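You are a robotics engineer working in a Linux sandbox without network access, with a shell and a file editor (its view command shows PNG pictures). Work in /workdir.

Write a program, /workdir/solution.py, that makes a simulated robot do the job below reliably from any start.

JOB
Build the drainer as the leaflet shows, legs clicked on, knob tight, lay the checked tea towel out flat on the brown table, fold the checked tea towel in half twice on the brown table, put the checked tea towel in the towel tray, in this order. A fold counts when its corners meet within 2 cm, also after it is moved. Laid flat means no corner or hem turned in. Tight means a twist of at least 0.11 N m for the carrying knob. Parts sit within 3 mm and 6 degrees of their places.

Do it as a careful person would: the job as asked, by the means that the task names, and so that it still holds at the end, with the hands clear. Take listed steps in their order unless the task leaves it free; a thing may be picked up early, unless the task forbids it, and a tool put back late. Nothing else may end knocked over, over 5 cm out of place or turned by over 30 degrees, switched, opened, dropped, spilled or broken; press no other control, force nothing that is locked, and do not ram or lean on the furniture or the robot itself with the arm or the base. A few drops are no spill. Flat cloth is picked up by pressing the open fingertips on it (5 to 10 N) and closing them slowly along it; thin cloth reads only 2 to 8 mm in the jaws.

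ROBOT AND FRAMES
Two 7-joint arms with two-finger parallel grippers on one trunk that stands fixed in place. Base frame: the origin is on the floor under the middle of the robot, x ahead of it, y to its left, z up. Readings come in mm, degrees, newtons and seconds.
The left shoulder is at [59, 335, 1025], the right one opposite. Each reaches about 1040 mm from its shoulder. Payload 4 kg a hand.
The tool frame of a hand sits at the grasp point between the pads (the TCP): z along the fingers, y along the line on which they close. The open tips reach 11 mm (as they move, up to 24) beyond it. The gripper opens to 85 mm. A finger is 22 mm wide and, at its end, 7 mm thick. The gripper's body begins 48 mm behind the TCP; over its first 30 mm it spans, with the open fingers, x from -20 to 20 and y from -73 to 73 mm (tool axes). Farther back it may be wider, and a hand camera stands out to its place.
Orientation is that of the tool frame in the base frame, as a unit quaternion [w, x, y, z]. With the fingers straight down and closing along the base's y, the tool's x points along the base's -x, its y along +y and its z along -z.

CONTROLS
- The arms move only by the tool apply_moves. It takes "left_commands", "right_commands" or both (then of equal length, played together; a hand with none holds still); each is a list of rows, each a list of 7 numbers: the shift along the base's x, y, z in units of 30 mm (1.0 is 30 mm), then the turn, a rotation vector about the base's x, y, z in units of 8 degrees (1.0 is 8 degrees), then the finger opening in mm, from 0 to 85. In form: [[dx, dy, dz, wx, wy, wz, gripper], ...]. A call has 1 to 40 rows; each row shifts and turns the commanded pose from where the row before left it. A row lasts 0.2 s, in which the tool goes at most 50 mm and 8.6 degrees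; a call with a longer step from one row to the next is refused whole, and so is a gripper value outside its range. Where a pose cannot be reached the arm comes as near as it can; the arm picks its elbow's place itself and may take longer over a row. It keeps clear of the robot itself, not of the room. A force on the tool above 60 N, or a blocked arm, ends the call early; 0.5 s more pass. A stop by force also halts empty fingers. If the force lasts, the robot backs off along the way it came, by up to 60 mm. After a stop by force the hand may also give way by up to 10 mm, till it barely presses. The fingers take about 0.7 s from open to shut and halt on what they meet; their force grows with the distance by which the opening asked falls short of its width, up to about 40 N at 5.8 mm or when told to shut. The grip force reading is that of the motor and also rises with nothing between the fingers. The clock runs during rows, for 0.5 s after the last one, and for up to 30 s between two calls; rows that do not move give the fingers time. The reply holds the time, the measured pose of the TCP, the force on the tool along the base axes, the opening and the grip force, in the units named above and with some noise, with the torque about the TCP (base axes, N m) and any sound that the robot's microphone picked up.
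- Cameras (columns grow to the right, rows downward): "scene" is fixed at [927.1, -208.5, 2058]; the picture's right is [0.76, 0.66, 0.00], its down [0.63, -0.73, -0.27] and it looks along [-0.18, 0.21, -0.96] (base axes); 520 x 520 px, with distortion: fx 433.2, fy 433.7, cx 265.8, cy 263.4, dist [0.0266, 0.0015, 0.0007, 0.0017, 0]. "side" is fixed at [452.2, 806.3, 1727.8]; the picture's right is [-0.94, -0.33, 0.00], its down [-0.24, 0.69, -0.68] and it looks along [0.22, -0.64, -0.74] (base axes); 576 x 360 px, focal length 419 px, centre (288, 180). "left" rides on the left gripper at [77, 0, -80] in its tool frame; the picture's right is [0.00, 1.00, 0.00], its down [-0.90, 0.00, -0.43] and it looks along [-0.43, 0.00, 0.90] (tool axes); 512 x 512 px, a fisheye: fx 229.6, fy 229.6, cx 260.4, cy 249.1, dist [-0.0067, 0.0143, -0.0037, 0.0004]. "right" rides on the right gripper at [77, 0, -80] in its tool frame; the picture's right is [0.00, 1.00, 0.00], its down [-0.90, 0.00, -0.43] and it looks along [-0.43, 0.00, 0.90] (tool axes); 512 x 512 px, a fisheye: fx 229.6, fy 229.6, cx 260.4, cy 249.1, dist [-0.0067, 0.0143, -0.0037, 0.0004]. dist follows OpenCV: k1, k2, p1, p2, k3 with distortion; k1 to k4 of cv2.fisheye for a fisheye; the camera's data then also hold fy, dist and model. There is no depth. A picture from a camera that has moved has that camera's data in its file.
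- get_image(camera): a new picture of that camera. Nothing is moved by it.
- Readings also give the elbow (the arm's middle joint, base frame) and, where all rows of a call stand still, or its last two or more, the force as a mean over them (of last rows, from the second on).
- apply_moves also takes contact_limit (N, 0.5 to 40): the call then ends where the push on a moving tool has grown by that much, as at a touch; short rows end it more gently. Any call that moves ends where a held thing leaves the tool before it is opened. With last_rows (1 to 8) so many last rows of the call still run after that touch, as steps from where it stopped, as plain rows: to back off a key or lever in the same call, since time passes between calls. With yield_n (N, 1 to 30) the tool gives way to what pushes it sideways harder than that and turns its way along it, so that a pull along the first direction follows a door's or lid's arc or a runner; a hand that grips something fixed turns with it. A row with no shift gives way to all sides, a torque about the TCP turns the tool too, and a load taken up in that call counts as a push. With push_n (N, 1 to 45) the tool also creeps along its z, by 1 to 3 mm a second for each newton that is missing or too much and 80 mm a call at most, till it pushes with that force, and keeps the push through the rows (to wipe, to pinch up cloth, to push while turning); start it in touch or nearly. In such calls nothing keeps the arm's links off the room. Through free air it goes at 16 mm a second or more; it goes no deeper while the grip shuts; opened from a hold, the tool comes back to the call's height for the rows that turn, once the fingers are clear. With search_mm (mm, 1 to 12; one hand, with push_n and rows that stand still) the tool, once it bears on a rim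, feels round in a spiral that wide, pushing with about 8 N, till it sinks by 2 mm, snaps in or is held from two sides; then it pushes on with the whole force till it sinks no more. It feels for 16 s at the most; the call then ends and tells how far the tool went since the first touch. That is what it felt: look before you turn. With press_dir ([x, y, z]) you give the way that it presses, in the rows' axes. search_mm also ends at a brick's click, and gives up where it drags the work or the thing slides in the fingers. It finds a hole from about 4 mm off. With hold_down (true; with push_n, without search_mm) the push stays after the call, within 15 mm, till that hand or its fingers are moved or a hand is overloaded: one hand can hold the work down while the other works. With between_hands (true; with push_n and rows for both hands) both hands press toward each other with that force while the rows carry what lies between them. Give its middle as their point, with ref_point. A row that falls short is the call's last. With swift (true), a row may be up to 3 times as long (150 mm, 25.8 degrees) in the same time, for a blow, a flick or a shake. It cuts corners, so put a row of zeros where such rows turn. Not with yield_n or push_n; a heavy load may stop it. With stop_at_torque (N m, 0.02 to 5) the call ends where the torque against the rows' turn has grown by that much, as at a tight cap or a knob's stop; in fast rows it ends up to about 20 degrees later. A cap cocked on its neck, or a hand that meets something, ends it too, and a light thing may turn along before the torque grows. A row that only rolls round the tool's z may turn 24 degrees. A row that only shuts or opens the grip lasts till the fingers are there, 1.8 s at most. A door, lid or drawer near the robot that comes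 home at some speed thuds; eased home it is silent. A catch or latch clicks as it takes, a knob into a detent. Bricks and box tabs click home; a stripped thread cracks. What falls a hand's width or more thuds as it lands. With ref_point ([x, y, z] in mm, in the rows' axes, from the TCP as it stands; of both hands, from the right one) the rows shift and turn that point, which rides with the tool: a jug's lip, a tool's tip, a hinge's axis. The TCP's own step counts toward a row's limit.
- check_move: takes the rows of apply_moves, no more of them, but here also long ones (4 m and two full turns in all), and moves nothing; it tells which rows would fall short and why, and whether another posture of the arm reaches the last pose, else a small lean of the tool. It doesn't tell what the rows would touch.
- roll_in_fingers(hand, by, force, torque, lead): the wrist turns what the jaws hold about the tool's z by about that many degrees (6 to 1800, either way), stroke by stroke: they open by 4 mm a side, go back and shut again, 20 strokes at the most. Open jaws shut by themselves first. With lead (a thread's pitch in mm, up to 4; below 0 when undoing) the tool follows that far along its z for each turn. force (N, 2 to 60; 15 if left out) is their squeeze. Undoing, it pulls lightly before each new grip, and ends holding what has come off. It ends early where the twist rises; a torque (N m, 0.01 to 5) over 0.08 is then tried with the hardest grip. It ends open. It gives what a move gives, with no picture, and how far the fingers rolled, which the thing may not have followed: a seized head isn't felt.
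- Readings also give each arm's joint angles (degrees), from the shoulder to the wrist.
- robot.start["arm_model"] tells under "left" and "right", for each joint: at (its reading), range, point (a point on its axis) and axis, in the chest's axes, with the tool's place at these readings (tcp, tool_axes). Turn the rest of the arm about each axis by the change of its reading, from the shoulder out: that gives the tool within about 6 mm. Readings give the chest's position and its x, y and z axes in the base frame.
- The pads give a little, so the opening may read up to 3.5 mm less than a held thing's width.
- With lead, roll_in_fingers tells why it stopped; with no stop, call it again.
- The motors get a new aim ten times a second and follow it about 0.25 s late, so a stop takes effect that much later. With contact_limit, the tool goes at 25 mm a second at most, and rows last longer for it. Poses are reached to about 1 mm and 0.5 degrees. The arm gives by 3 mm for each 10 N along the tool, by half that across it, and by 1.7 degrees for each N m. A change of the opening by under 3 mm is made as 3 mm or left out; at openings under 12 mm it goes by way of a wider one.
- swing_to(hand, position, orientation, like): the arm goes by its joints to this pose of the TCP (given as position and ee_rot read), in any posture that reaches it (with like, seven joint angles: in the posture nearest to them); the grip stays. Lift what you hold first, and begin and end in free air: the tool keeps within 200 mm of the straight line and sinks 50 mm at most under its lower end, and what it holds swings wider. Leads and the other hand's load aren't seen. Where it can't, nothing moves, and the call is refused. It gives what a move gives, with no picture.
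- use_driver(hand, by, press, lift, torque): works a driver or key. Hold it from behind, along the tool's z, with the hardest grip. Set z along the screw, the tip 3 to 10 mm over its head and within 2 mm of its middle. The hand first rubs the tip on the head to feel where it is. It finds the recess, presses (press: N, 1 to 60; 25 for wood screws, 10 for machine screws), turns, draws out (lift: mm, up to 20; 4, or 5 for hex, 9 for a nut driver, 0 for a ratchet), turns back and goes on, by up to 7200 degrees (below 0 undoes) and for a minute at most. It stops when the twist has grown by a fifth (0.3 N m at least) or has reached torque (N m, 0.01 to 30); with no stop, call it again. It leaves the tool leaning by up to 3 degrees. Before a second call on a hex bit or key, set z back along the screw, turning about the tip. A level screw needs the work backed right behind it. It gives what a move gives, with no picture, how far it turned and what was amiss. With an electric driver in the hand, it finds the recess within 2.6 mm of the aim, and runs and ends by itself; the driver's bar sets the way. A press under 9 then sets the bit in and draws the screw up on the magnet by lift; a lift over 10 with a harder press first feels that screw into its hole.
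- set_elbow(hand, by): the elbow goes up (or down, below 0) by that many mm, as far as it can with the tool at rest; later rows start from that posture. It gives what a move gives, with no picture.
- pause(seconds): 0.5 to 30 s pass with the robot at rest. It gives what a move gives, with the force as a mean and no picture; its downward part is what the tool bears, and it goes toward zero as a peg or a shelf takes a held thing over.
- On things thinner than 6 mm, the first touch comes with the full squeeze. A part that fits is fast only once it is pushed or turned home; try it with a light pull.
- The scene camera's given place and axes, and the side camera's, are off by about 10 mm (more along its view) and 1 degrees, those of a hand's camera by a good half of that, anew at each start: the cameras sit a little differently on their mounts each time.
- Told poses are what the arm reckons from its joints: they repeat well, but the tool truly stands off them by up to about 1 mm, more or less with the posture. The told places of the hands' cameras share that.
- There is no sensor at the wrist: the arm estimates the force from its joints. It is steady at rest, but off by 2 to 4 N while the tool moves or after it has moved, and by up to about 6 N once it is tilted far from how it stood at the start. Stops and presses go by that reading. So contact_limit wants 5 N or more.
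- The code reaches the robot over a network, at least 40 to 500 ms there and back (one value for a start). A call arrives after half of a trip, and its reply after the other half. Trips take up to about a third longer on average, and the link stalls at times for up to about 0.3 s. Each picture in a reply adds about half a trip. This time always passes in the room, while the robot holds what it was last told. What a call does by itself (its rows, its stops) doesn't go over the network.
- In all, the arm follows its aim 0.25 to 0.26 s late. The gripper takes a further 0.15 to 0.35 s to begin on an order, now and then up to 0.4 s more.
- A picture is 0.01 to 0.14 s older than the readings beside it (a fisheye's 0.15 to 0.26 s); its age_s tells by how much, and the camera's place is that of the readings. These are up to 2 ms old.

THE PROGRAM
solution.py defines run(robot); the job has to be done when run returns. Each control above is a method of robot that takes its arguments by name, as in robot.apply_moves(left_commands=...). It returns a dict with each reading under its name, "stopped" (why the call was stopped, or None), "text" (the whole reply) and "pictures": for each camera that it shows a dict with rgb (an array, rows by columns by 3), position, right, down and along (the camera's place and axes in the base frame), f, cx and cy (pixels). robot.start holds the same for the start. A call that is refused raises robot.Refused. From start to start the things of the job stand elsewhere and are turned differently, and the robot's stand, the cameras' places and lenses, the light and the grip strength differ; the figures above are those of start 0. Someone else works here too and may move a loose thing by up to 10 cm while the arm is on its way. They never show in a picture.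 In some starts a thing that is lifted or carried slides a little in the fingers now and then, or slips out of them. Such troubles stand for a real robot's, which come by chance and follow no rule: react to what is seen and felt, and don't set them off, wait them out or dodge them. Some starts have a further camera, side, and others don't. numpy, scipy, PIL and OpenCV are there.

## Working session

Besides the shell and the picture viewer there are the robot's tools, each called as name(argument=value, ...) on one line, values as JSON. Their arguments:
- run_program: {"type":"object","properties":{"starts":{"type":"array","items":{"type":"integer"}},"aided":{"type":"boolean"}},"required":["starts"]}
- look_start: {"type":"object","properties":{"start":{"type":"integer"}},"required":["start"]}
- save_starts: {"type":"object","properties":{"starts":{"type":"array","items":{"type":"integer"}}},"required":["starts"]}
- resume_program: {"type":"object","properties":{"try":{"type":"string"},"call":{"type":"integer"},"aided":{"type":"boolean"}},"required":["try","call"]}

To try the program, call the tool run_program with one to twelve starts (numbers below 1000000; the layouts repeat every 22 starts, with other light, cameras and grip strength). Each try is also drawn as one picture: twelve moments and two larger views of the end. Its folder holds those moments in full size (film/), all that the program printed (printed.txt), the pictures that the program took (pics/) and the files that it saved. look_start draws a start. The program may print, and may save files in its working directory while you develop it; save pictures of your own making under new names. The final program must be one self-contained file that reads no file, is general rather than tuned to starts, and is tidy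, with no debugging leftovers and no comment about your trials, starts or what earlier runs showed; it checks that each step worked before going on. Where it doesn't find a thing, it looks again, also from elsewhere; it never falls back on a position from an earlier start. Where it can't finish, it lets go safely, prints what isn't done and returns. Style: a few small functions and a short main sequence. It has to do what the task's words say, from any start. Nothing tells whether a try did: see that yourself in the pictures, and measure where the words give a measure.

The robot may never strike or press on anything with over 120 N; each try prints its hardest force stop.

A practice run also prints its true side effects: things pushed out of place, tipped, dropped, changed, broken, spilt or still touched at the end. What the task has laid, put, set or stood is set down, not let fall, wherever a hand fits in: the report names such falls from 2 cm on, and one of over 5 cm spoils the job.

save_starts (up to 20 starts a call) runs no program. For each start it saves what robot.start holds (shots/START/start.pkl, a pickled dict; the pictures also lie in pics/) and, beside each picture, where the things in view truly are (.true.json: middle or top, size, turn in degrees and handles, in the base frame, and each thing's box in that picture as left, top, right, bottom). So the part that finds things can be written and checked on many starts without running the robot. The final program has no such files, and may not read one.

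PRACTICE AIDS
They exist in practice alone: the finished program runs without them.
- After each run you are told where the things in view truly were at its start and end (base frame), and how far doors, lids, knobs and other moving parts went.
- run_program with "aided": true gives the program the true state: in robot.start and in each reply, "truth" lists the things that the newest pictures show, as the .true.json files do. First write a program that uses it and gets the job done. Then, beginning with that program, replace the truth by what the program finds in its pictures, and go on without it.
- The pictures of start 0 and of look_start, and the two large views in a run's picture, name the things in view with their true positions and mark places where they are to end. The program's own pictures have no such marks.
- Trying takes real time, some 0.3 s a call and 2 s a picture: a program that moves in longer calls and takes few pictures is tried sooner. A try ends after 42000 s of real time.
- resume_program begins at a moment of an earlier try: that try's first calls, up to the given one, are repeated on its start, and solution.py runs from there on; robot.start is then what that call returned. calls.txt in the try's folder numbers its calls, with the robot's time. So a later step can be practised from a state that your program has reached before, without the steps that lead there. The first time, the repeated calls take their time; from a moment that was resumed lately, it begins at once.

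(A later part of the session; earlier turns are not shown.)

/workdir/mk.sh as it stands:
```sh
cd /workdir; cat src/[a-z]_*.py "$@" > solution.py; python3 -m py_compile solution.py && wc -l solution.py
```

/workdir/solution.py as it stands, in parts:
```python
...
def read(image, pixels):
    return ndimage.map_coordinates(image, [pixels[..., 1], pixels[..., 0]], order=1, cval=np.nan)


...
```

```bash
cd /workdir && cat src/f_cloth.py
```

```text
# ---------------------------------------------------------------- seeing the towel
# A cover marks the spots of the table's plan that the towel lies on.

TOWEL = np.array([512.0, 369.0])
PACKET = np.array([251.0, 184.0])
SHARP = 0.348      # the most bluntness of a corner that lies flat
HALF_SPAN = 66.0   # from the middle of the folded towel's end to each hand that holds it
LAY_AWAY = [(-45, 410, 10), (-45, 300, 10), (0, 210, 10), (220, 70, 15), (345, 20, 24), (378, 8, 24)]   # for carry_between
LAY_NEAR = [(400, 430, 55), (380, 380, 52), (360, 340, 48), (100, 90, 25), (5, 14, 20)]
DRAG_NEAR = [(400, 430, 55), (380, 380, 52), (300, 340, 42), (100, 130, 25), (5, 35, 15), (-65, 10, 0)]
LANDING = [(93, 105, 58), (43, 58, 62)]   # for carry_end
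PLAN = grid((440, -600), (1100, 600), TABLE, 2)
SPOTS = PLAN[..., :2]
TABLE_EDGE = Slab("table's edge", "wood", lambda eye: pieces(np.linspace((0, 150, 0), (0, -150, 0), 21)), *[None] * 4)
Layout = namedtuple("Layout", "edge lane free tray drainer")


def lay_of_the_land(arms, drainer):
    """The table's near edge, the middle of the lane between tray and drainer, where a hand has room, and those two."""
    park(arms, "left")
    tray = calibrate(arms, "right", TRAY)
    right = placed(tray, [(x, TRAY.size[1] / 2, 0) for x in np.array([-0.5, 0.5]) * TRAY.size[0]])[:, 1].max()
    left = placed(drainer, np.array(PEGS) * 82 / 68)[:, 1].min()
    lane = min((left + right) / 2, right + 300)
    for y in (0, -60, 60):
        arms.move({"right": view_pose("right", lane + y)})
        edge, share = fit(arms.picture("right"), TABLE_EDGE, [500, lane + y, TABLE, 0, 0, 0], [0], (14, 5, 2))
        if share > 0.4:
            free = beside(drainer, PLAN, 68) & (np.abs(outside(tray, PLAN)) > 30)
            return Layout(edge[0], lane, free & (SPOTS[..., 0] > edge[0] + 12) & (SPOTS[..., 0] < 895), tray, drainer)
    raise Unfinished("the table's edge is not to be found")


def outside(tray, points):
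    """How far points lie outside the tray's rim."""
    return (np.abs((points - tray[:3]) @ stance(tray))[..., :2] - np.divide(TRAY.size, 2)).max(-1)


def view_pose(hand, y, x=555.0):
    return pose_of(hand, (x, y), TABLE + 256, 0, (10, 0))


def overhead(arms, hand):
    return in_reach(hand, raised(arms.aim[hand], OVER_KNOB + 10))


def park_pose(hand):
    return view_pose(hand, 400 * SIDE[hand], 520)


def ready_pose(hand):
    return end_grip(hand, (530, 0, 0), 0, 260, 50, 130)


def park(arms, hand):
    """Take a hand out of the way, its wrist bent down."""
    if arms.reply[hand + "_joint angles"][5] < -20:
        arms.move({hand: [raised(arms.aim[hand], TABLE + 220), ready_pose(hand)]}, 85)
        arms.lift_elbow(hand)
        arms.swing(hand, park_pose(hand), WRIST_DOWN)
    arms.move({hand: [overhead(arms, hand), park_pose(hand)]}, 85)


def cover_seen(arms, hands, y, height):
    """The towel's cover as the first hand sees it left of `y`, and the last one right of it."""
    pics = [arms.picture(hand) for hand in hands]
    red, white = (np.where(SPOTS[..., 1] > y, *(sample(p, p[tint], PLAN + [0, 0, height]) for p in (pics[0], pics[-1]))) > least
                  for tint, least in (("red", 0.3), ("white", 0.45)))
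    body = cv2.morphologyEx(cv2.morphologyEx(np.uint8(red), cv2.MORPH_OPEN, disc(1)), cv2.MORPH_CLOSE, disc(7))
    body = cv2.morphologyEx(body | white & cv2.dilate(body, disc(4)), cv2.MORPH_CLOSE, disc(3))
    labels = ndimage.label(ndimage.binary_fill_holes(body))[0]
    return labels == 1 + np.bincount(labels.ravel(), minlength=2)[1:].argmax()


def survey(arms, views, height=2):
    """The towel's cover; `views` gives the y from which each hand looks."""
    for x in (555, 680, 500):
        arms.move({h: [overhead(arms, h), view_pose(h, y, x)] for h, y in views.items()}, 85)
        cover = cover_seen(arms, views, np.mean(list(views.values())), height)
        if cover.sum() > 1500:
            return cover
    raise Unfinished("the towel is not to be found")


def survey_lane(arms, layout):
    return survey(arms, {hand: layout.lane + 150 * SIDE[hand] for hand in HANDS})


def heading_of(cover):
    """The bearing across the cover's longer side."""
    _, sides, angle = cv2.minAreaRect(SPOTS[cover].astype(np.float32))
    return wrap(angle + 90 * (sides[0] > sides[1]), 180)


def corners_of(cover, heading):
    """Far left, near left, near right and far right, as seen along `heading`."""
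    points = SPOTS[cover]
    return np.array([points[np.argmax(points @ unit(heading + turn))] for turn in (45, 135, -135, -45)])


def share_of(cover, size):
    return 4 * cover.sum() / np.prod(size)


def bluntness(cover, corners):
    """The largest share of a disc round one of these corners that the towel covers: about 0.3 if none is turned in."""
    return max(cover[np.linalg.norm(SPOTS - corner, axis=-1) < 28].mean() for corner in corners)


def is_rectangle(cover, size, slack, rounding=8):
    """Whether the cover is a full rectangle with sides within `slack` of this size, or shorter by a fold's rounding."""
    corners = corners_of(cover, heading_of(cover))
    excess = np.linalg.norm(corners - np.roll(corners, 1, axis=0), axis=1) - np.tile(size, 2)
    return -slack - rounding < excess.min() and excess.max() < slack and share_of(cover, size) > 1 - slack / size[1]


def is_flat(cover, leniency):
    """Whether the towel shows its whole size, with sharp corners."""
    corners = corners_of(cover, heading_of(cover))
    return is_rectangle(cover, TOWEL, 13 + leniency / 3, 0) and bluntness(cover, corners) < SHARP + leniency / 600


def is_far_hem_flat(cover):
    corners = corners_of(cover, heading_of(cover))[[0, 3]]
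    return np.linalg.norm(np.subtract(*corners)) > TOWEL[0] - 10 and bluntness(cover, corners) < SHARP


# ---------------------------------------------------------------- handling cloth

def on_table(hand, xy, heading, lean=0.0):
    """The pose, leaning no more than it has to, in which the shut fingertips touch the table."""
    towards = heading + 180 * (unit(heading) @ (xy - SHOULDER[hand][:2]) < 0)
    pose = pose_of(hand, xy, TABLE, heading, lean * unit(towards), towards)
    return shifted(pose, z=11 * np.sin(np.radians(np.linalg.norm(pose[4:]))))


def touch_down(arms, poses, opening):
    poses = {hand: shifted(pose, z=3 - tip_loss(opening)) for hand, pose in poses.items()}
    arms.move({h: [raised(arms.aim[h], TABLE + 60), shifted(p, z=70), shifted(p, z=22)] for h, p in poses.items()}, opening)
    arms.move(poses, step=5, contact_limit=8)


def lift(arms, hands, height=70):
    arms.move({hand: [shifted(arms.aim[hand], z=15), shifted(arms.aim[hand], z=height)] for hand in hands}, step=30)


def let_go(arms, hands, opening):
    arms.fingers(hands, [opening])
    lift(arms, hands)


def gripping(arms):
    return [hand for hand in HANDS if arms.opening[hand] == 0 and arms.width(hand) > 0.25]


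def tighten(arms, hands=HANDS, **options):
    """Fingers that have halted on the cloth with little force are told anew to shut."""
    for _ in range(2):
        slack = [h for h in gripping(arms) if h in hands and arms.width(h) > 2.6 and arms.reply[h + "_finger_force"] < 14]
        if slack:
            arms.fingers(slack, [3.2, 0], **options)


def gather(arms, poses, opening):
    """Press the open fingertips on the cloth, shut them slowly along it and lift a little."""
    touch_down(arms, poses, opening)
    closing = np.linspace(opening, 0, 4 + int(opening / 12))
    arms.fingers(poses, [opening] * 2 + [*closing, 0], push_n=8, press_dir=DOWN)
    tighten(arms, poses, push_n=8, press_dir=DOWN)
    arms.move({hand: shifted(arms.aim[hand], z=20) for hand in poses}, step=10)
    tighten(arms)


def stroke(arms, ways, opening):
    """Open the fingers with their tips pressed on the cloth, which draws it flat, while each hand goes its level way."""
    def pose(hand, width):
        longer = turn_of(arms.aim[hand]).apply([0, 0, tip_loss(width)])
        return shifted(arms.aim[hand], *longer + np.r_[ways[hand], 0] * width / opening)

    arms.fingers(ways, [0] * 2, push_n=7, press_dir=DOWN)
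    widths = [*np.linspace(0, opening, 2 + opening // 10)[1:], opening]
    arms.play({hand: [(pose(hand, width), width) for width in widths] for hand in ways}, push_n=7, press_dir=DOWN)
    lift(arms, ways)


def put_back(arms, hands, opening):
    """Let go of cloth that has only just been lifted, and undo the gathering."""
    if hands:
        arms.move({hand: shifted(arms.aim[hand], z=-17) for hand in hands})
        stroke(arms, dict.fromkeys(hands, (0, 0)), opening)


def pinch(arms, poses, middle, opening):
    """Take hold of one layer with each hand, or let go with all. A hand that misses or takes a wad tries again,
    wider and nearer the middle."""
    hands = list(poses)
    for width, thickest in ((opening, 3.0), (opening + 8, 4.2), (opening + 16, 30)):
        gather(arms, poses, width)
        poses = {hand: in_reach(hand, shifted(pose, *6 * unit(bearing(middle - pose[:2]))), bearing(pose[4:]))
                 for hand, pose in poses.items() if not 1.3 < arms.width(hand) < thickest}
        if not poses:
            return True
        put_back(arms, poses, width)
    put_back(arms, [hand for hand in hands if hand not in poses], 40)
    return False


def press_and_slide(arms, paths, opening):
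    """Move the cloth, with all its layers, under the fingertips; the paths have one pose per row."""
    touch_down(arms, {hand: path[0] for hand, path in paths.items()}, opening)
    arms.play({hand: [(arms.aim[hand] + pose - path[0], opening) for pose in [path[0]] * 2 + [*path, path[-1]]]
               for hand, path in paths.items()}, push_n=10, press_dir=DOWN)
    lift(arms, paths)


def string_out(arms, layout):
    """Put the towel back in the lane with whichever hand still has it."""
    holding = gripping(arms)
    if len(holding) == 2:
        arms.fingers(["left"], [40])
    for hand in holding[-1:]:
        park(arms, HANDS[hand == "left"])
        start = arms.aim[hand][0] - layout.edge, (arms.aim[hand][1] - layout.lane) * SIDE[hand], 400, 15
        way = [start, (start[0], -40, 400, 15), (290, -60, 400, 40), (250, 170, 15, 12)]
        arms.move({hand: [pose_of(hand, (layout.edge + x, layout.lane + y * SIDE[hand]), TABLE + z, 0, (lean, 0))
                          for x, y, z, lean in way]}, step=30)
        let_go(arms, [hand], 40)


def carry_between(arms, layout, headings, way, width):
    """Take the towel, `width` between the hands, along rows of x from the table's edge, height and lean."""
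    paths = {h: [pose_of(h, (layout.edge + x, layout.lane + SIDE[h] * width / 2), TABLE + z, headings[h], (lean, 0))
                 for x, z, lean in way] for h in HANDS}
    arms.move(paths, step=30)
    tighten(arms)
    return len(gripping(arms)) == 2


def apart(arms):
    return np.linalg.norm(arms.aim["left"][:2] - arms.aim["right"][:2])


def spread(arms, width, **options):
    arms.move({hand: shifted(arms.aim[hand], y=SIDE[hand] * (width - apart(arms)) / 2) for hand in HANDS}, **options)
    return apart(arms)


def stretch(arms, least):
    """Draw the hands apart until the cloth is taut, which a second pull confirms; gives the width to hold it at."""
    spread(arms, max(least, apart(arms) + 12), step=12)
    width = spread(arms, TOWEL[0], step=5, contact_limit=5)
    while width < TOWEL[0] - 100 and spread(arms, TOWEL[0], step=5, contact_limit=5) > width + 12:
        width = apart(arms)
    return width - 6


# ---------------------------------------------------------------- laying the towel out

def best_spot(hand, cover, layout, merit, heading, margin=11):
    """The spot of most merit where both fingertips, closing across `heading`, are well on the cloth."""
    depth, across = 2 * ndimage.distance_transform_edt(cover), 10 * unit(heading + 90)
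    fits = np.minimum(*(ndimage.shift(depth, s * across, order=1) for s in (1, -1))) >= margin
    fits &= layout.free & (np.linalg.norm(SPOTS - SHOULDER[hand][:2], axis=-1) < 890)
    if not fits.any():
        raise Unfinished("the towel lies where it cannot be pinched")
    return SPOTS[fits][np.argmax(merit[fits])]


def facing(hand, xy, wanted):
    """The heading nearest to the wanted one in which the hand reaches a spot without leaning far."""
    outward = bearing(xy - SHOULDER[hand][:2])
    return next((h for h in np.linspace(wanted, outward, 10) if -20 < on_table(hand, xy, h)[4:] @ unit(h) < 35), outward)


def take_hold(arms, layout, cover, poses, opening):
    """Pinch with both hands; where they would be in each other's way, one pinches first and leans aside."""
    middle, distance = SPOTS[cover].mean(0), np.linalg.norm(poses["left"][:2] - poses["right"][:2])
    if distance > 220:
        return pinch(arms, poses, middle, opening)
    first, second = HANDS if beside(layout.drainer, shifted(poses["left"], y=150), 50) else HANDS[::-1]
    park(arms, second)
    if not pinch(arms, {first: poses[first]}, middle, 32):
        return False
    arms.move({first: np.r_[shifted(arms.aim[first], y=SIDE[first] * max(10, 135 - distance))[:5], -35 * SIDE[first]]})
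    return pinch(arms, {second: poses[second]}, middle, opening)


def open_heap(arms, layout, cover):
    """Take a heap by its left tip and by the hem at its middle, untwist what is between and lay it down."""
    heading = heading_of(cover)
    along, depth = SPOTS @ unit(heading + 90), SPOTS @ unit(heading)
    middle = (along[cover].min() + along[cover].max()) / 2
    tip = best_spot("left", cover, layout, along - depth, heading - 15, 7)
    hem = best_spot("right", cover, layout, -depth - 3 * np.abs(along - middle - 2), heading, 8)
    poses = {"left": on_table("left", tip + 4 * unit(heading), heading - 15, 20), "right": on_table("right", hem, heading + 45, 12)}
    if take_hold(arms, layout, cover, poses, 36):
        draw_over_table(arms, layout, {"left": 0, "right": 135}, LAY_NEAR, 320)


def lay_by_hem(arms, layout, cover, ahead, side):
    """Take the two corners that are far (side 1) or near (side -1) as seen along `ahead`, and lay the towel down."""
    poses, headings = {}, {}
    for hand in HANDS:
        merit = SPOTS @ (SIDE[hand] * unit(ahead + 90) + side * unit(ahead))
        heading = facing(hand, best_spot(hand, cover, layout, merit, ahead), ahead)
        spot = best_spot(hand, cover, layout, merit, heading) + 10 * unit(ahead) * (side < 0)
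        poses[hand] = on_table(hand, spot, heading, 12)
        headings[hand] = heading - ahead
    course = LAY_AWAY if side > 0 else DRAG_NEAR if share_of(cover, TOWEL) > 0.85 else LAY_NEAR
    if take_hold(arms, layout, cover, poses, 32):
        draw_over_table(arms, layout, headings, course, apart(arms))


def draw_over_table(arms, layout, headings, course, span):
    """Hang the towel up taut and lay it down, the held hem leading: away over the table's edge, or towards the robot."""
    away = course is LAY_AWAY
    arms.move({hand: shifted(arms.aim[hand], y=SIDE[hand] * 30 * (apart(arms) < 170), z=60) for hand in HANDS})
    if len(gripping(arms)) < 2:
        arms.move({hand: shifted(arms.aim[hand], z=-60) for hand in HANDS})
        return put_back(arms, HANDS, 40)
    if not carry_between(arms, layout, headings, [(140, 410, 20) if away else (260, 410, 35)], np.clip(span - 25, 185, 300)):
        return
    width = stretch(arms, span - 30)
    hang, *way = course
    if len(gripping(arms)) < 2 or not carry_between(arms, layout, headings, [hang], width):
        return
    arms.fingers(HANDS, [0] * 2)
    if carry_between(arms, layout, headings, way, width) and away:
        stroke(arms, {hand: (0, 20 * SIDE[hand]) for hand in HANDS}, 44)
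    else:
        let_go(arms, HANDS, 30)


def iron(arms, cover):
    """Pin the towel inside each far corner with one finger, and stroke out over the corner with the other."""
    ahead, poses, ways = heading_of(cover), {}, {}
    for hand, rough in zip(HANDS, corners_of(cover, ahead)[[0, 3]]):
        axes, heading = np.array([unit(ahead), unit(ahead + 90 * SIDE[hand])]), ahead - 40 * SIDE[hand]
        corner = (SPOTS[cover & (np.linalg.norm(SPOTS - rough, axis=-1) < 90)] @ axes.T).max(0) @ axes
        corner = np.clip(corner, (0, -np.inf), (890, np.inf))
        ways[hand] = 40 * unit(heading + 90 * SIDE[hand])
        poses[hand] = shifted(on_table(hand, corner - 0.75 * ways[hand] + 8 * unit(heading), heading), *-ways[hand])
    touch_down(arms, poses, 0.0)
    stroke(arms, ways, 80)


def fetch(arms, layout, cover):
    """Pinch, with the nearer hand, a towel that has come to lie outside the lane."""
    middle = SPOTS[cover].mean(0)
    hand = HANDS[int(middle[1] < layout.lane)]
    heading = bearing(middle - SHOULDER[hand][:2])
    spot = best_spot(hand, cover, layout, -np.linalg.norm(SPOTS - middle, axis=-1), heading)
    park(arms, HANDS[hand == "left"])
    pinch(arms, {hand: shifted(on_table(hand, spot, heading), z=5)}, middle, 40)


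def lies_crosswise(cover):
    """Whether the towel's longer side clearly runs away from the robot."""
    deep, wide = (np.ptp(SPOTS[cover] @ unit(wrap(heading_of(cover), 90) + turn)) for turn in (0, 90))
    return deep > min(1.25 * wide, max(wide, TOWEL[1] + 20))


def next_step(cover, steps):
    """What a towel needs after these steps: to be ironed, or laid by its far or near hem, or turned by a side hem.
    Laying it by the far hem draws the near corners flat; a far corner that ironing does not open has to come near."""
    laid_out = steps[-1] in ("far", "iron")
    if lies_crosswise(cover):
        return "side"
    if laid_out and is_rectangle(cover, TOWEL, 40):
        if is_far_hem_flat(cover) and steps[-3:] != ["far"] * 3:
            return "far"
        return "side" if steps[-1] == "iron" else "iron"
    if laid_out and len(steps) > 6 and "side" not in steps[-6:]:
        return "side"
    return "near" if laid_out or steps[-1] == "fetch" else "far"


def lay_flat(arms, layout, heaped):
    """Work on the towel, step by step, until it is flat; gives its cover."""
    steps = ["far"]
    for attempt in range(20):
        cover = survey_lane(arms, layout)
        heading = heading_of(cover)
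        if is_flat(cover, attempt) and abs(heading) < 30 and SPOTS[cover][:, 0].min() > layout.edge - 8:
            return cover
        heaped = heaped and attempt < 3 and abs(heading) < 45 and share_of(cover, TOWEL) < 0.24
        stray = np.mean(layout.free[cover] & (outside(layout.tray, PLAN[cover]) > 0)) < 0.55
        steps.append("fetch" if stray else "open" if heaped else next_step(cover, steps))
        if stray:
            fetch(arms, layout, cover)
        elif heaped:
            open_heap(arms, layout, cover)
        elif steps[-1] == "iron":
            iron(arms, cover)
        elif lies_crosswise(cover):
            lay_by_hem(arms, layout, cover, wrap(heading + 20, 180) - 20, -1)
        else:
            turn, side = {"far": (0, 1), "near": (0, -1), "side": (-90, -1)}[steps[-1]]
            lay_by_hem(arms, layout, cover, wrap(heading, 90) + turn, side)
        string_out(arms, layout)
    raise Unfinished("the towel does not come to lie flat")


# ---------------------------------------------------------------- folding the towel

def off_middle(arms, hand, inward):
    """How much more of the towel lies to one side of a hand that has pinched its end than to the other."""
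    offsets = SPOTS[cover_seen(arms, [hand], 0, 2)] - arms.aim[hand][:2]
    aside = offsets[np.abs(offsets @ unit(inward) - 35) < 12] @ unit(inward + 90)
    return abs(aside.max(initial=0) + aside.min(initial=0))


def fold_lengthwise(arms, layout, cover):
    """Lift the flat towel by the ends of its long middle line and draw it back over the table's edge."""
    far_left, near_left, near_right, far_right = corners_of(cover, heading_of(cover))
    ends = {"left": (far_left + near_left) / 2, "right": (far_right + near_right) / 2}
    middle = (ends["left"] + ends["right"]) / 2
    inward = {hand: bearing(middle - end) for hand, end in ends.items()}
    poses = {hand: on_table(hand, ends[hand] + 13 * unit(inward[hand]), inward[hand]) for hand in HANDS}
    way = [(180, 110, 0), (120, 220, 0), (-40, 220, 0), (-40, 90, 0), (20, 45, 0), (190, 20, 0), (205, 10, 0)]
    if not pinch(arms, poses, middle, 36):
        return
    if max(off_middle(arms, hand, inward[hand]) for hand in HANDS) > 19:
        put_back(arms, HANDS, 40)
    elif carry_between(arms, layout, {hand: -90 * SIDE[hand] for hand in HANDS}, way, apart(arms)):
        let_go(arms, HANDS, 16)
    string_out(arms, layout)


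def turn_strip(arms, layout, cover):
    """Swing the strip a quarter round under the shut fingertips, so that its left end comes near the table's edge."""
    heading = heading_of(cover)
    start, goal = corners_of(cover, heading).mean(0), np.array([layout.edge + TOWEL[0] / 2 + 18, layout.lane - 30])

    def pose(hand, out, lean, towards, share):
        middle = start + (goal - start) * [np.sin(share * np.pi / 2), share ** 3]
        pose = pose_of(hand, middle + out * unit((heading - 90) * (1 - share)), TABLE, towards + 90 * share - 45,
                       lean * (0.3 + 0.7 * share) * unit(towards))
        return shifted(pose, z=13 * np.sin(np.radians(np.hypot(*pose[4:]))))

    press_and_slide(arms, {hand: [pose(hand, *role, share) for share in np.linspace(0, 1, 37)]
                           for hand, *role in (("left", -180, 25, -30), ("right", 165, 42, 20))}, 0.0)


def near_hem(cover):
    """The middle of a folded towel's near end, reckoned from its open right side, and the bearing across that end."""
    heading = wrap(heading_of(cover), 90)
    ahead, aside = (SPOTS[cover] @ unit(heading + turn) for turn in (0, 90))
    middle = np.percentile(aside[ahead < ahead.min() + 60], 3) + 0.47 * PACKET[1]
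    offsets = np.arange(-70, 71, 10)
    slope, end = np.polyfit(offsets, [ahead[np.abs(aside - middle - k) < 3].min(initial=ahead.min() + 40) for k in offsets], 1)
    return np.r_[end * unit(heading) + middle * unit(heading + 90), heading - np.degrees(slope)]


def jut_out(arms, layout, height):
    """Slide the folded towel until its near end juts squarely over the table's edge; gives that end."""
    park(arms, "left")
    aimed = False
    for _ in range(6):
        hem = near_hem(survey(arms, {"right": layout.lane - 50}, height))
        if aimed and hem[0] < layout.edge - 14:
            break
        aimed = hem[0] > layout.edge + 3 and abs(hem[2]) < 12
        goal, inside = (-28, 62) if aimed else (30, 200)
        goal = np.array([layout.edge + goal, np.clip(hem[1], layout.lane - 55, layout.lane - 5), 0])
        way = np.linspace(hem, goal, min(36, 4 + int(np.abs((hem - goal) * (1, 1, 2)).max() / 7)))
        press_and_slide(arms, {"right": [shifted(on_table("right", h[:2] + inside * unit(h[2]), h[2]), z=height) for h in way]}, 85)
    return hem


def end_grip(hand, line, ahead, z, pitch, half_span=HALF_SPAN):
    """The pose of a hand that comes from the side and behind, with its jaws on the two faces of a hem along this line."""
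    tip = placed(np.r_[line[:2], TABLE, line[2], 0, 0], [ahead, SIDE[hand] * half_span, z])
    turn = Rotation.from_euler("ZYZ", [line[2], pitch, -51 * SIDE[hand]], degrees=True)
    return posed(tip, turn * turn_of([0, 0, 0, 90 * SIDE[hand], 90, 0]), 70 * SIDE[hand])


def carry_end(arms, line, way, step=30):
    """Take the held end along rows of distance ahead of a line, height and pitch."""
    arms.move({hand: [end_grip(hand, line, *row) for row in way] for hand in HANDS}, step=step)
    tighten(arms)


def take_end(arms, layout, height):
    """Take the folded towel by both near corners, with all its layers, and lift them; gives the fingertips' line and the bite."""
    for _ in range(3):
        hem = jut_out(arms, layout, height)
        line = np.array([layout.edge - 6, hem[1], 0])
        way = [(15, 90, 40, HALF_SPAN + 66), (-6, -8, 15, HALF_SPAN + 60), (0, -8, 15)]
        for hand in HANDS:
            park(arms, hand)
            arms.swing(hand, ready_pose(hand), WRIST_BACK)
        arms.move({hand: [end_grip(hand, line, *row) for row in way] for hand in HANDS}, 70)
        arms.play({hand: [(end_grip(hand, line, 0, min(height, 34 - 0.6 * w), 15), w) for w in (60, 50, 40, 25, 10, 0, 0)]
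                   for hand in HANDS})
        tighten(arms)
        if len(gripping(arms)) == 2:
            carry_end(arms, line, [(2, 25, 25), (20, 110, 45), (20, 280, 50)])
            return line, np.clip(line - hem, (10, 0, -4), (25, 0, 4))
        arms.fingers(HANDS, [70])
        arms.move({hand: [end_grip(hand, line, *row) for row in way[::-1]] for hand in HANDS})
        park(arms, "right")
    raise Unfinished("the folded towel's end cannot be gripped")


def lay_end(arms, line, z):
    """Lay the held end down with the fingertips on a line, and let go; False if a hand had lost it."""
    carry_end(arms, line, [(0, z, 65)], 10)
    held = len(gripping(arms)) == 2
    let_go(arms, HANDS, 26)
    for hand in HANDS:
        park(arms, hand)
    return held


def fold_across(arms, layout):
    """Hang the strip up by one end, draw its lower half on to the table and lay the held end back on the other."""
    edge, bite = take_end(arms, layout, 4)
    carry_end(arms, edge, [(-40, 525, 50), (-40, 400, 50)])
    carry_end(arms, edge, [(5, 290, 55), (150, 250, 55), (370, 250, 55), (285, 250, 55), (175, 140, 57)], 25)
    cover = cover_seen(arms, HANDS[::-1], edge[1], 3) & (SPOTS[..., 0] < edge[0] + 130)
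    seen = cover.sum() > 500
    line = (near_hem(cover) if seen else edge + [50, 0, 0]) + bite
    for row in LANDING:
        for hand in HANDS:
            arms.lift_elbow(hand)
        carry_end(arms, line, [row], 15)
    return lay_end(arms, line, 15) and seen


def fold_twice(arms, layout, cover, slack):
    """Fold the flat towel in half twice; False if a fold does not come out even."""
    fold_lengthwise(arms, layout, cover)
    cover = survey_lane(arms, layout)
    if not is_rectangle(cover, TOWEL / [1, 2], slack):
        return False
    turn_strip(arms, layout, cover)
    return fold_across(arms, layout) and is_rectangle(survey(arms, {"right": layout.lane - 50}, 6), PACKET, slack)


# ---------------------------------------------------------------- putting the towel away

def put_in_tray(arms, layout, slack):
    """Hang the folded towel over the tray's far end and lay it in; False if it does not come to lie there."""
    tray = locate(arms, "right", TRAY, layout.tray, OVER_KNOB + 60, 45.0)
    line = np.r_[placed(tray, [14 - TOWEL[0] / 4, 0, 0])[:2], tray[3]] + take_end(arms, layout, 6)[1]
    carry_end(arms, line, [(103, 310, 25), (211, 300, 15)])
    carry_end(arms, line, [(208, 240, 15), (163, 180, 25), (33, 55, 62)], 20)
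    if not lay_end(arms, line, 26):
        return False
    tray = locate(arms, "right", TRAY, tray, OVER_KNOB + 60, 45.0)
    cover = survey(arms, {"right": tray[1]}, 10)
    return outside(tray, PLAN[cover]).max() < 5 and is_rectangle(cover, PACKET, slack)


def finish_towel(arms, drainer):
    layout = lay_of_the_land(arms, drainer)
    for attempt in range(4):
        cover = lay_flat(arms, layout, attempt == 0)
        slack = 15 + 2 * attempt
        if fold_twice(arms, layout, cover, slack) and put_in_tray(arms, layout, slack):
            return
    raise Unfinished("the towel does not come to lie evenly folded in the tray")
```

```bash
cd /workdir && sh mk.sh dev/trace.py dev/dtrace.py dev/ctrace.py dev/clear.py dev/exp16.py && python -c "import ast;ast.parse(open('solution.py').read())" && cat dev/ctrace.py dev/clear.py
```

```text
1920 solution.py
for n in 'lay_of_the_land pinch string_out open_heap lay_by_hem draw_over_table iron put_back fetch lay_flat fold_lengthwise turn_strip jut_out take_end lay_end fold_across fold_twice put_in_tray'.split(): traced(n)
for n in 'stretch near_hem is_rectangle next_step is_flat is_far_hem_flat'.split(): valued(n)
def towel_truth(A, tag):
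    if 'truth' not in A.robot.start: return
    for cam in ('scene', 'left', 'right'):
        for t in A.robot.get_image(camera=cam).get('truth') or []:
            if 'own_corners' in t:
                E = np.array(t['own_corners'], float); STATE['E'] = E
                log('TRUE', tag, np.int32(E).tolist(), 'top', int(t['top_z']), 'open', str(t['lies_open']), 'gaps', np.int32([np.linalg.norm(E[i] - E[j]) for i in range(4) for j in range(i)]).tolist()); return E
_survey = survey
def survey(arms, views, height=2):
    c = _survey(arms, views, height); STATE['sv'] = STATE.get('sv', 0) + 1; np.savez_compressed('cover%02d.npz' % STATE['sv'], c=c)
    h = heading_of(c); K = corners_of(c, h)
    log('SURVEY', STATE['sv'], 'pic', STATE['pics'], 'head', h, np.int32(K).tolist(), 'sides', np.int32(np.linalg.norm(K - np.roll(K, 1, 0), axis=1)).tolist(), 'area %.3f' % share_of(c, TOWEL), 'blunt', '/'.join('%.0f' % (1000 * bluntness(c, [k])) for k in K), 'ymax', SPOTS[c][:, 1].max())
    towel_truth(arms, 'survey'); return c
def after(name):
    f = globals()[name]
    def g(arms, *a, **k):
        r = f(arms, *a, **k); towel_truth(arms, name); return r
    globals()[name] = g
for n in 'gather carry_between carry_end'.split(): after(n)
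_tighten = tighten
def tighten(arms, *a, **k):
    before = {h: (arms.width(h), arms.reply[h + '_finger_force']) for h in gripping(arms)}; n = arms.robot.n
    _tighten(arms, *a, **k)
    if arms.robot.n > n: log('TIGHTEN', before, {h: (arms.width(h), arms.reply[h + '_finger_force']) for h in before})
_off_middle = off_middle
def off_middle(arms, hand, inward):
    r = _off_middle(arms, hand, inward); true = -1
    if 'E' in STATE:
        d = np.sort(np.linalg.norm(STATE['E'][:, :2] - arms.aim[hand][:2], axis=1)); true = d[1] - d[0]
    log('OFFMID', hand, r, float(true), 'pic', STATE['pics'])
    return true if STATE.get('trust') and true >= 0 and (true > 13) != (r > 13) else r
def truth(A, cam='scene'): return A.robot.get_image(camera=cam)['truth']
BASES = [(610,358),(622,393),(617,394),(618,369),(598,336),(610,387),(621,420),(601,355),(610,360),(615,342),(613,371),(612,368),(621,352),(627,373),(608,363),(622,400),(618,418),(616,348),(614,362),(614,406),(614,421),(614,411)]
def layout_no(robot):
    b = [t for t in robot.start['truth'] if t['name'] == 'drainer base'][0]['centre'][:2]
    return int(np.argmin(np.linalg.norm(np.array(BASES) - b, axis=1)))
def clear_table(A):
    names = ('cutlery cup', 'drainer leg', 'carrying knob', 'marker ring')
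    home = {h: pose_of(h, (474, 230 * SIDE[h]), 936, 0, (10, 0)) for h in HANDS}
    A.move(home, swift=True, step=100, turn=24)
    def job(h, t):
        x, y, _ = t['centre']
        az = bearing(np.array([x - 59, y - 335 * SIDE[h]])); lean = max(0, (np.hypot(x - 59, y - 335 * SIDE[h]) - 660) / 5)
        z = {98: 822, 66: 790, 9: 743}[int(max(t['size'][2], 9))] if t.get('tilt', 0) < 30 else 743; w = min(85, t['size'][0] + 18)
        g = pose_of(h, (x, y), z, az * (lean > 0), unit(az) * lean); up = shifted(g, z=861 - g[2] + (45 if z > 800 else 0))
        out = up.copy(); out[0] = 430; out[1] = SIDE[h] * max(y * SIDE[h], 110)
        a = A.aim[h]
        tr = [(a + (up - a) * s, w) for s in (.25, .5, .75, 1)] + [(up + (g - up) * s, w) for s in (.4, .8, 1, 1)] + [(g, 0)] * 3 + [(g + (up - g) * s, 0) for s in (.5, 1)]
        return tr + [(up + (out - up) * s, 0) for s in (.33, .66, 1, 1)] + [(out, w + 5)]
    T = [t for t in A.robot.start['truth'] if t['name'] in names]
    for sweep in range(3):
        for group in ([t for t in T if t['name'] == names[0]], [t for t in T if t['name'] != names[0]]):
            group.sort(key=lambda t: -t['centre'][1])
            while group:
                a = group.pop(0); far = [t for t in group if a['centre'][1] - t['centre'][1] > 175 and t['centre'][1] < 90 and a['centre'][1] > -60]
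                if far:
                    group.remove(far[0]); A.play({'left': job('left', a), 'right': job('right', far[0])}, swift=True)
                else:
                    h = 'left' if a['centre'][1] > 20 else 'right'; o = 'right' if h == 'left' else 'left'; tr = job(h, a); b = A.aim[o].copy()
                    A.play({h: tr, o: [(b + (home[o] - b) * min(1, (i + 1) / 3), A.opening[o]) for i in range(len(tr))]}, swift=True)
        T = [t for t in truth(A) if t['name'] in names and t['centre'][2] > 735 and t['centre'][0] > 495]
        log('left over', A.reply['time'], [(t['name'], t['centre']) for t in T])
        if not T: break
_play, _row = Arms.play, Arms.row
def long_row(self, hand, pose, opening):
    before, after = turn_of(self.aim[hand]), turn_of(pose)
    shift = pose[:3] - self.aim[hand][:3] - after.apply([0, 0, TIP]) + before.apply([0, 0, TIP])
    turn = (after * before.inv()).as_rotvec(degrees=True)
    self.aim[hand], self.opening[hand] = np.array(pose, float), opening
    return [*map(float, shift / 30), *map(float, turn / 8), float(opening)]
def play(self, tracks, **o):
    Arms.row = long_row if o.get('swift') else _row
    return _play(self, tracks, **o)
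Arms.play = play
```

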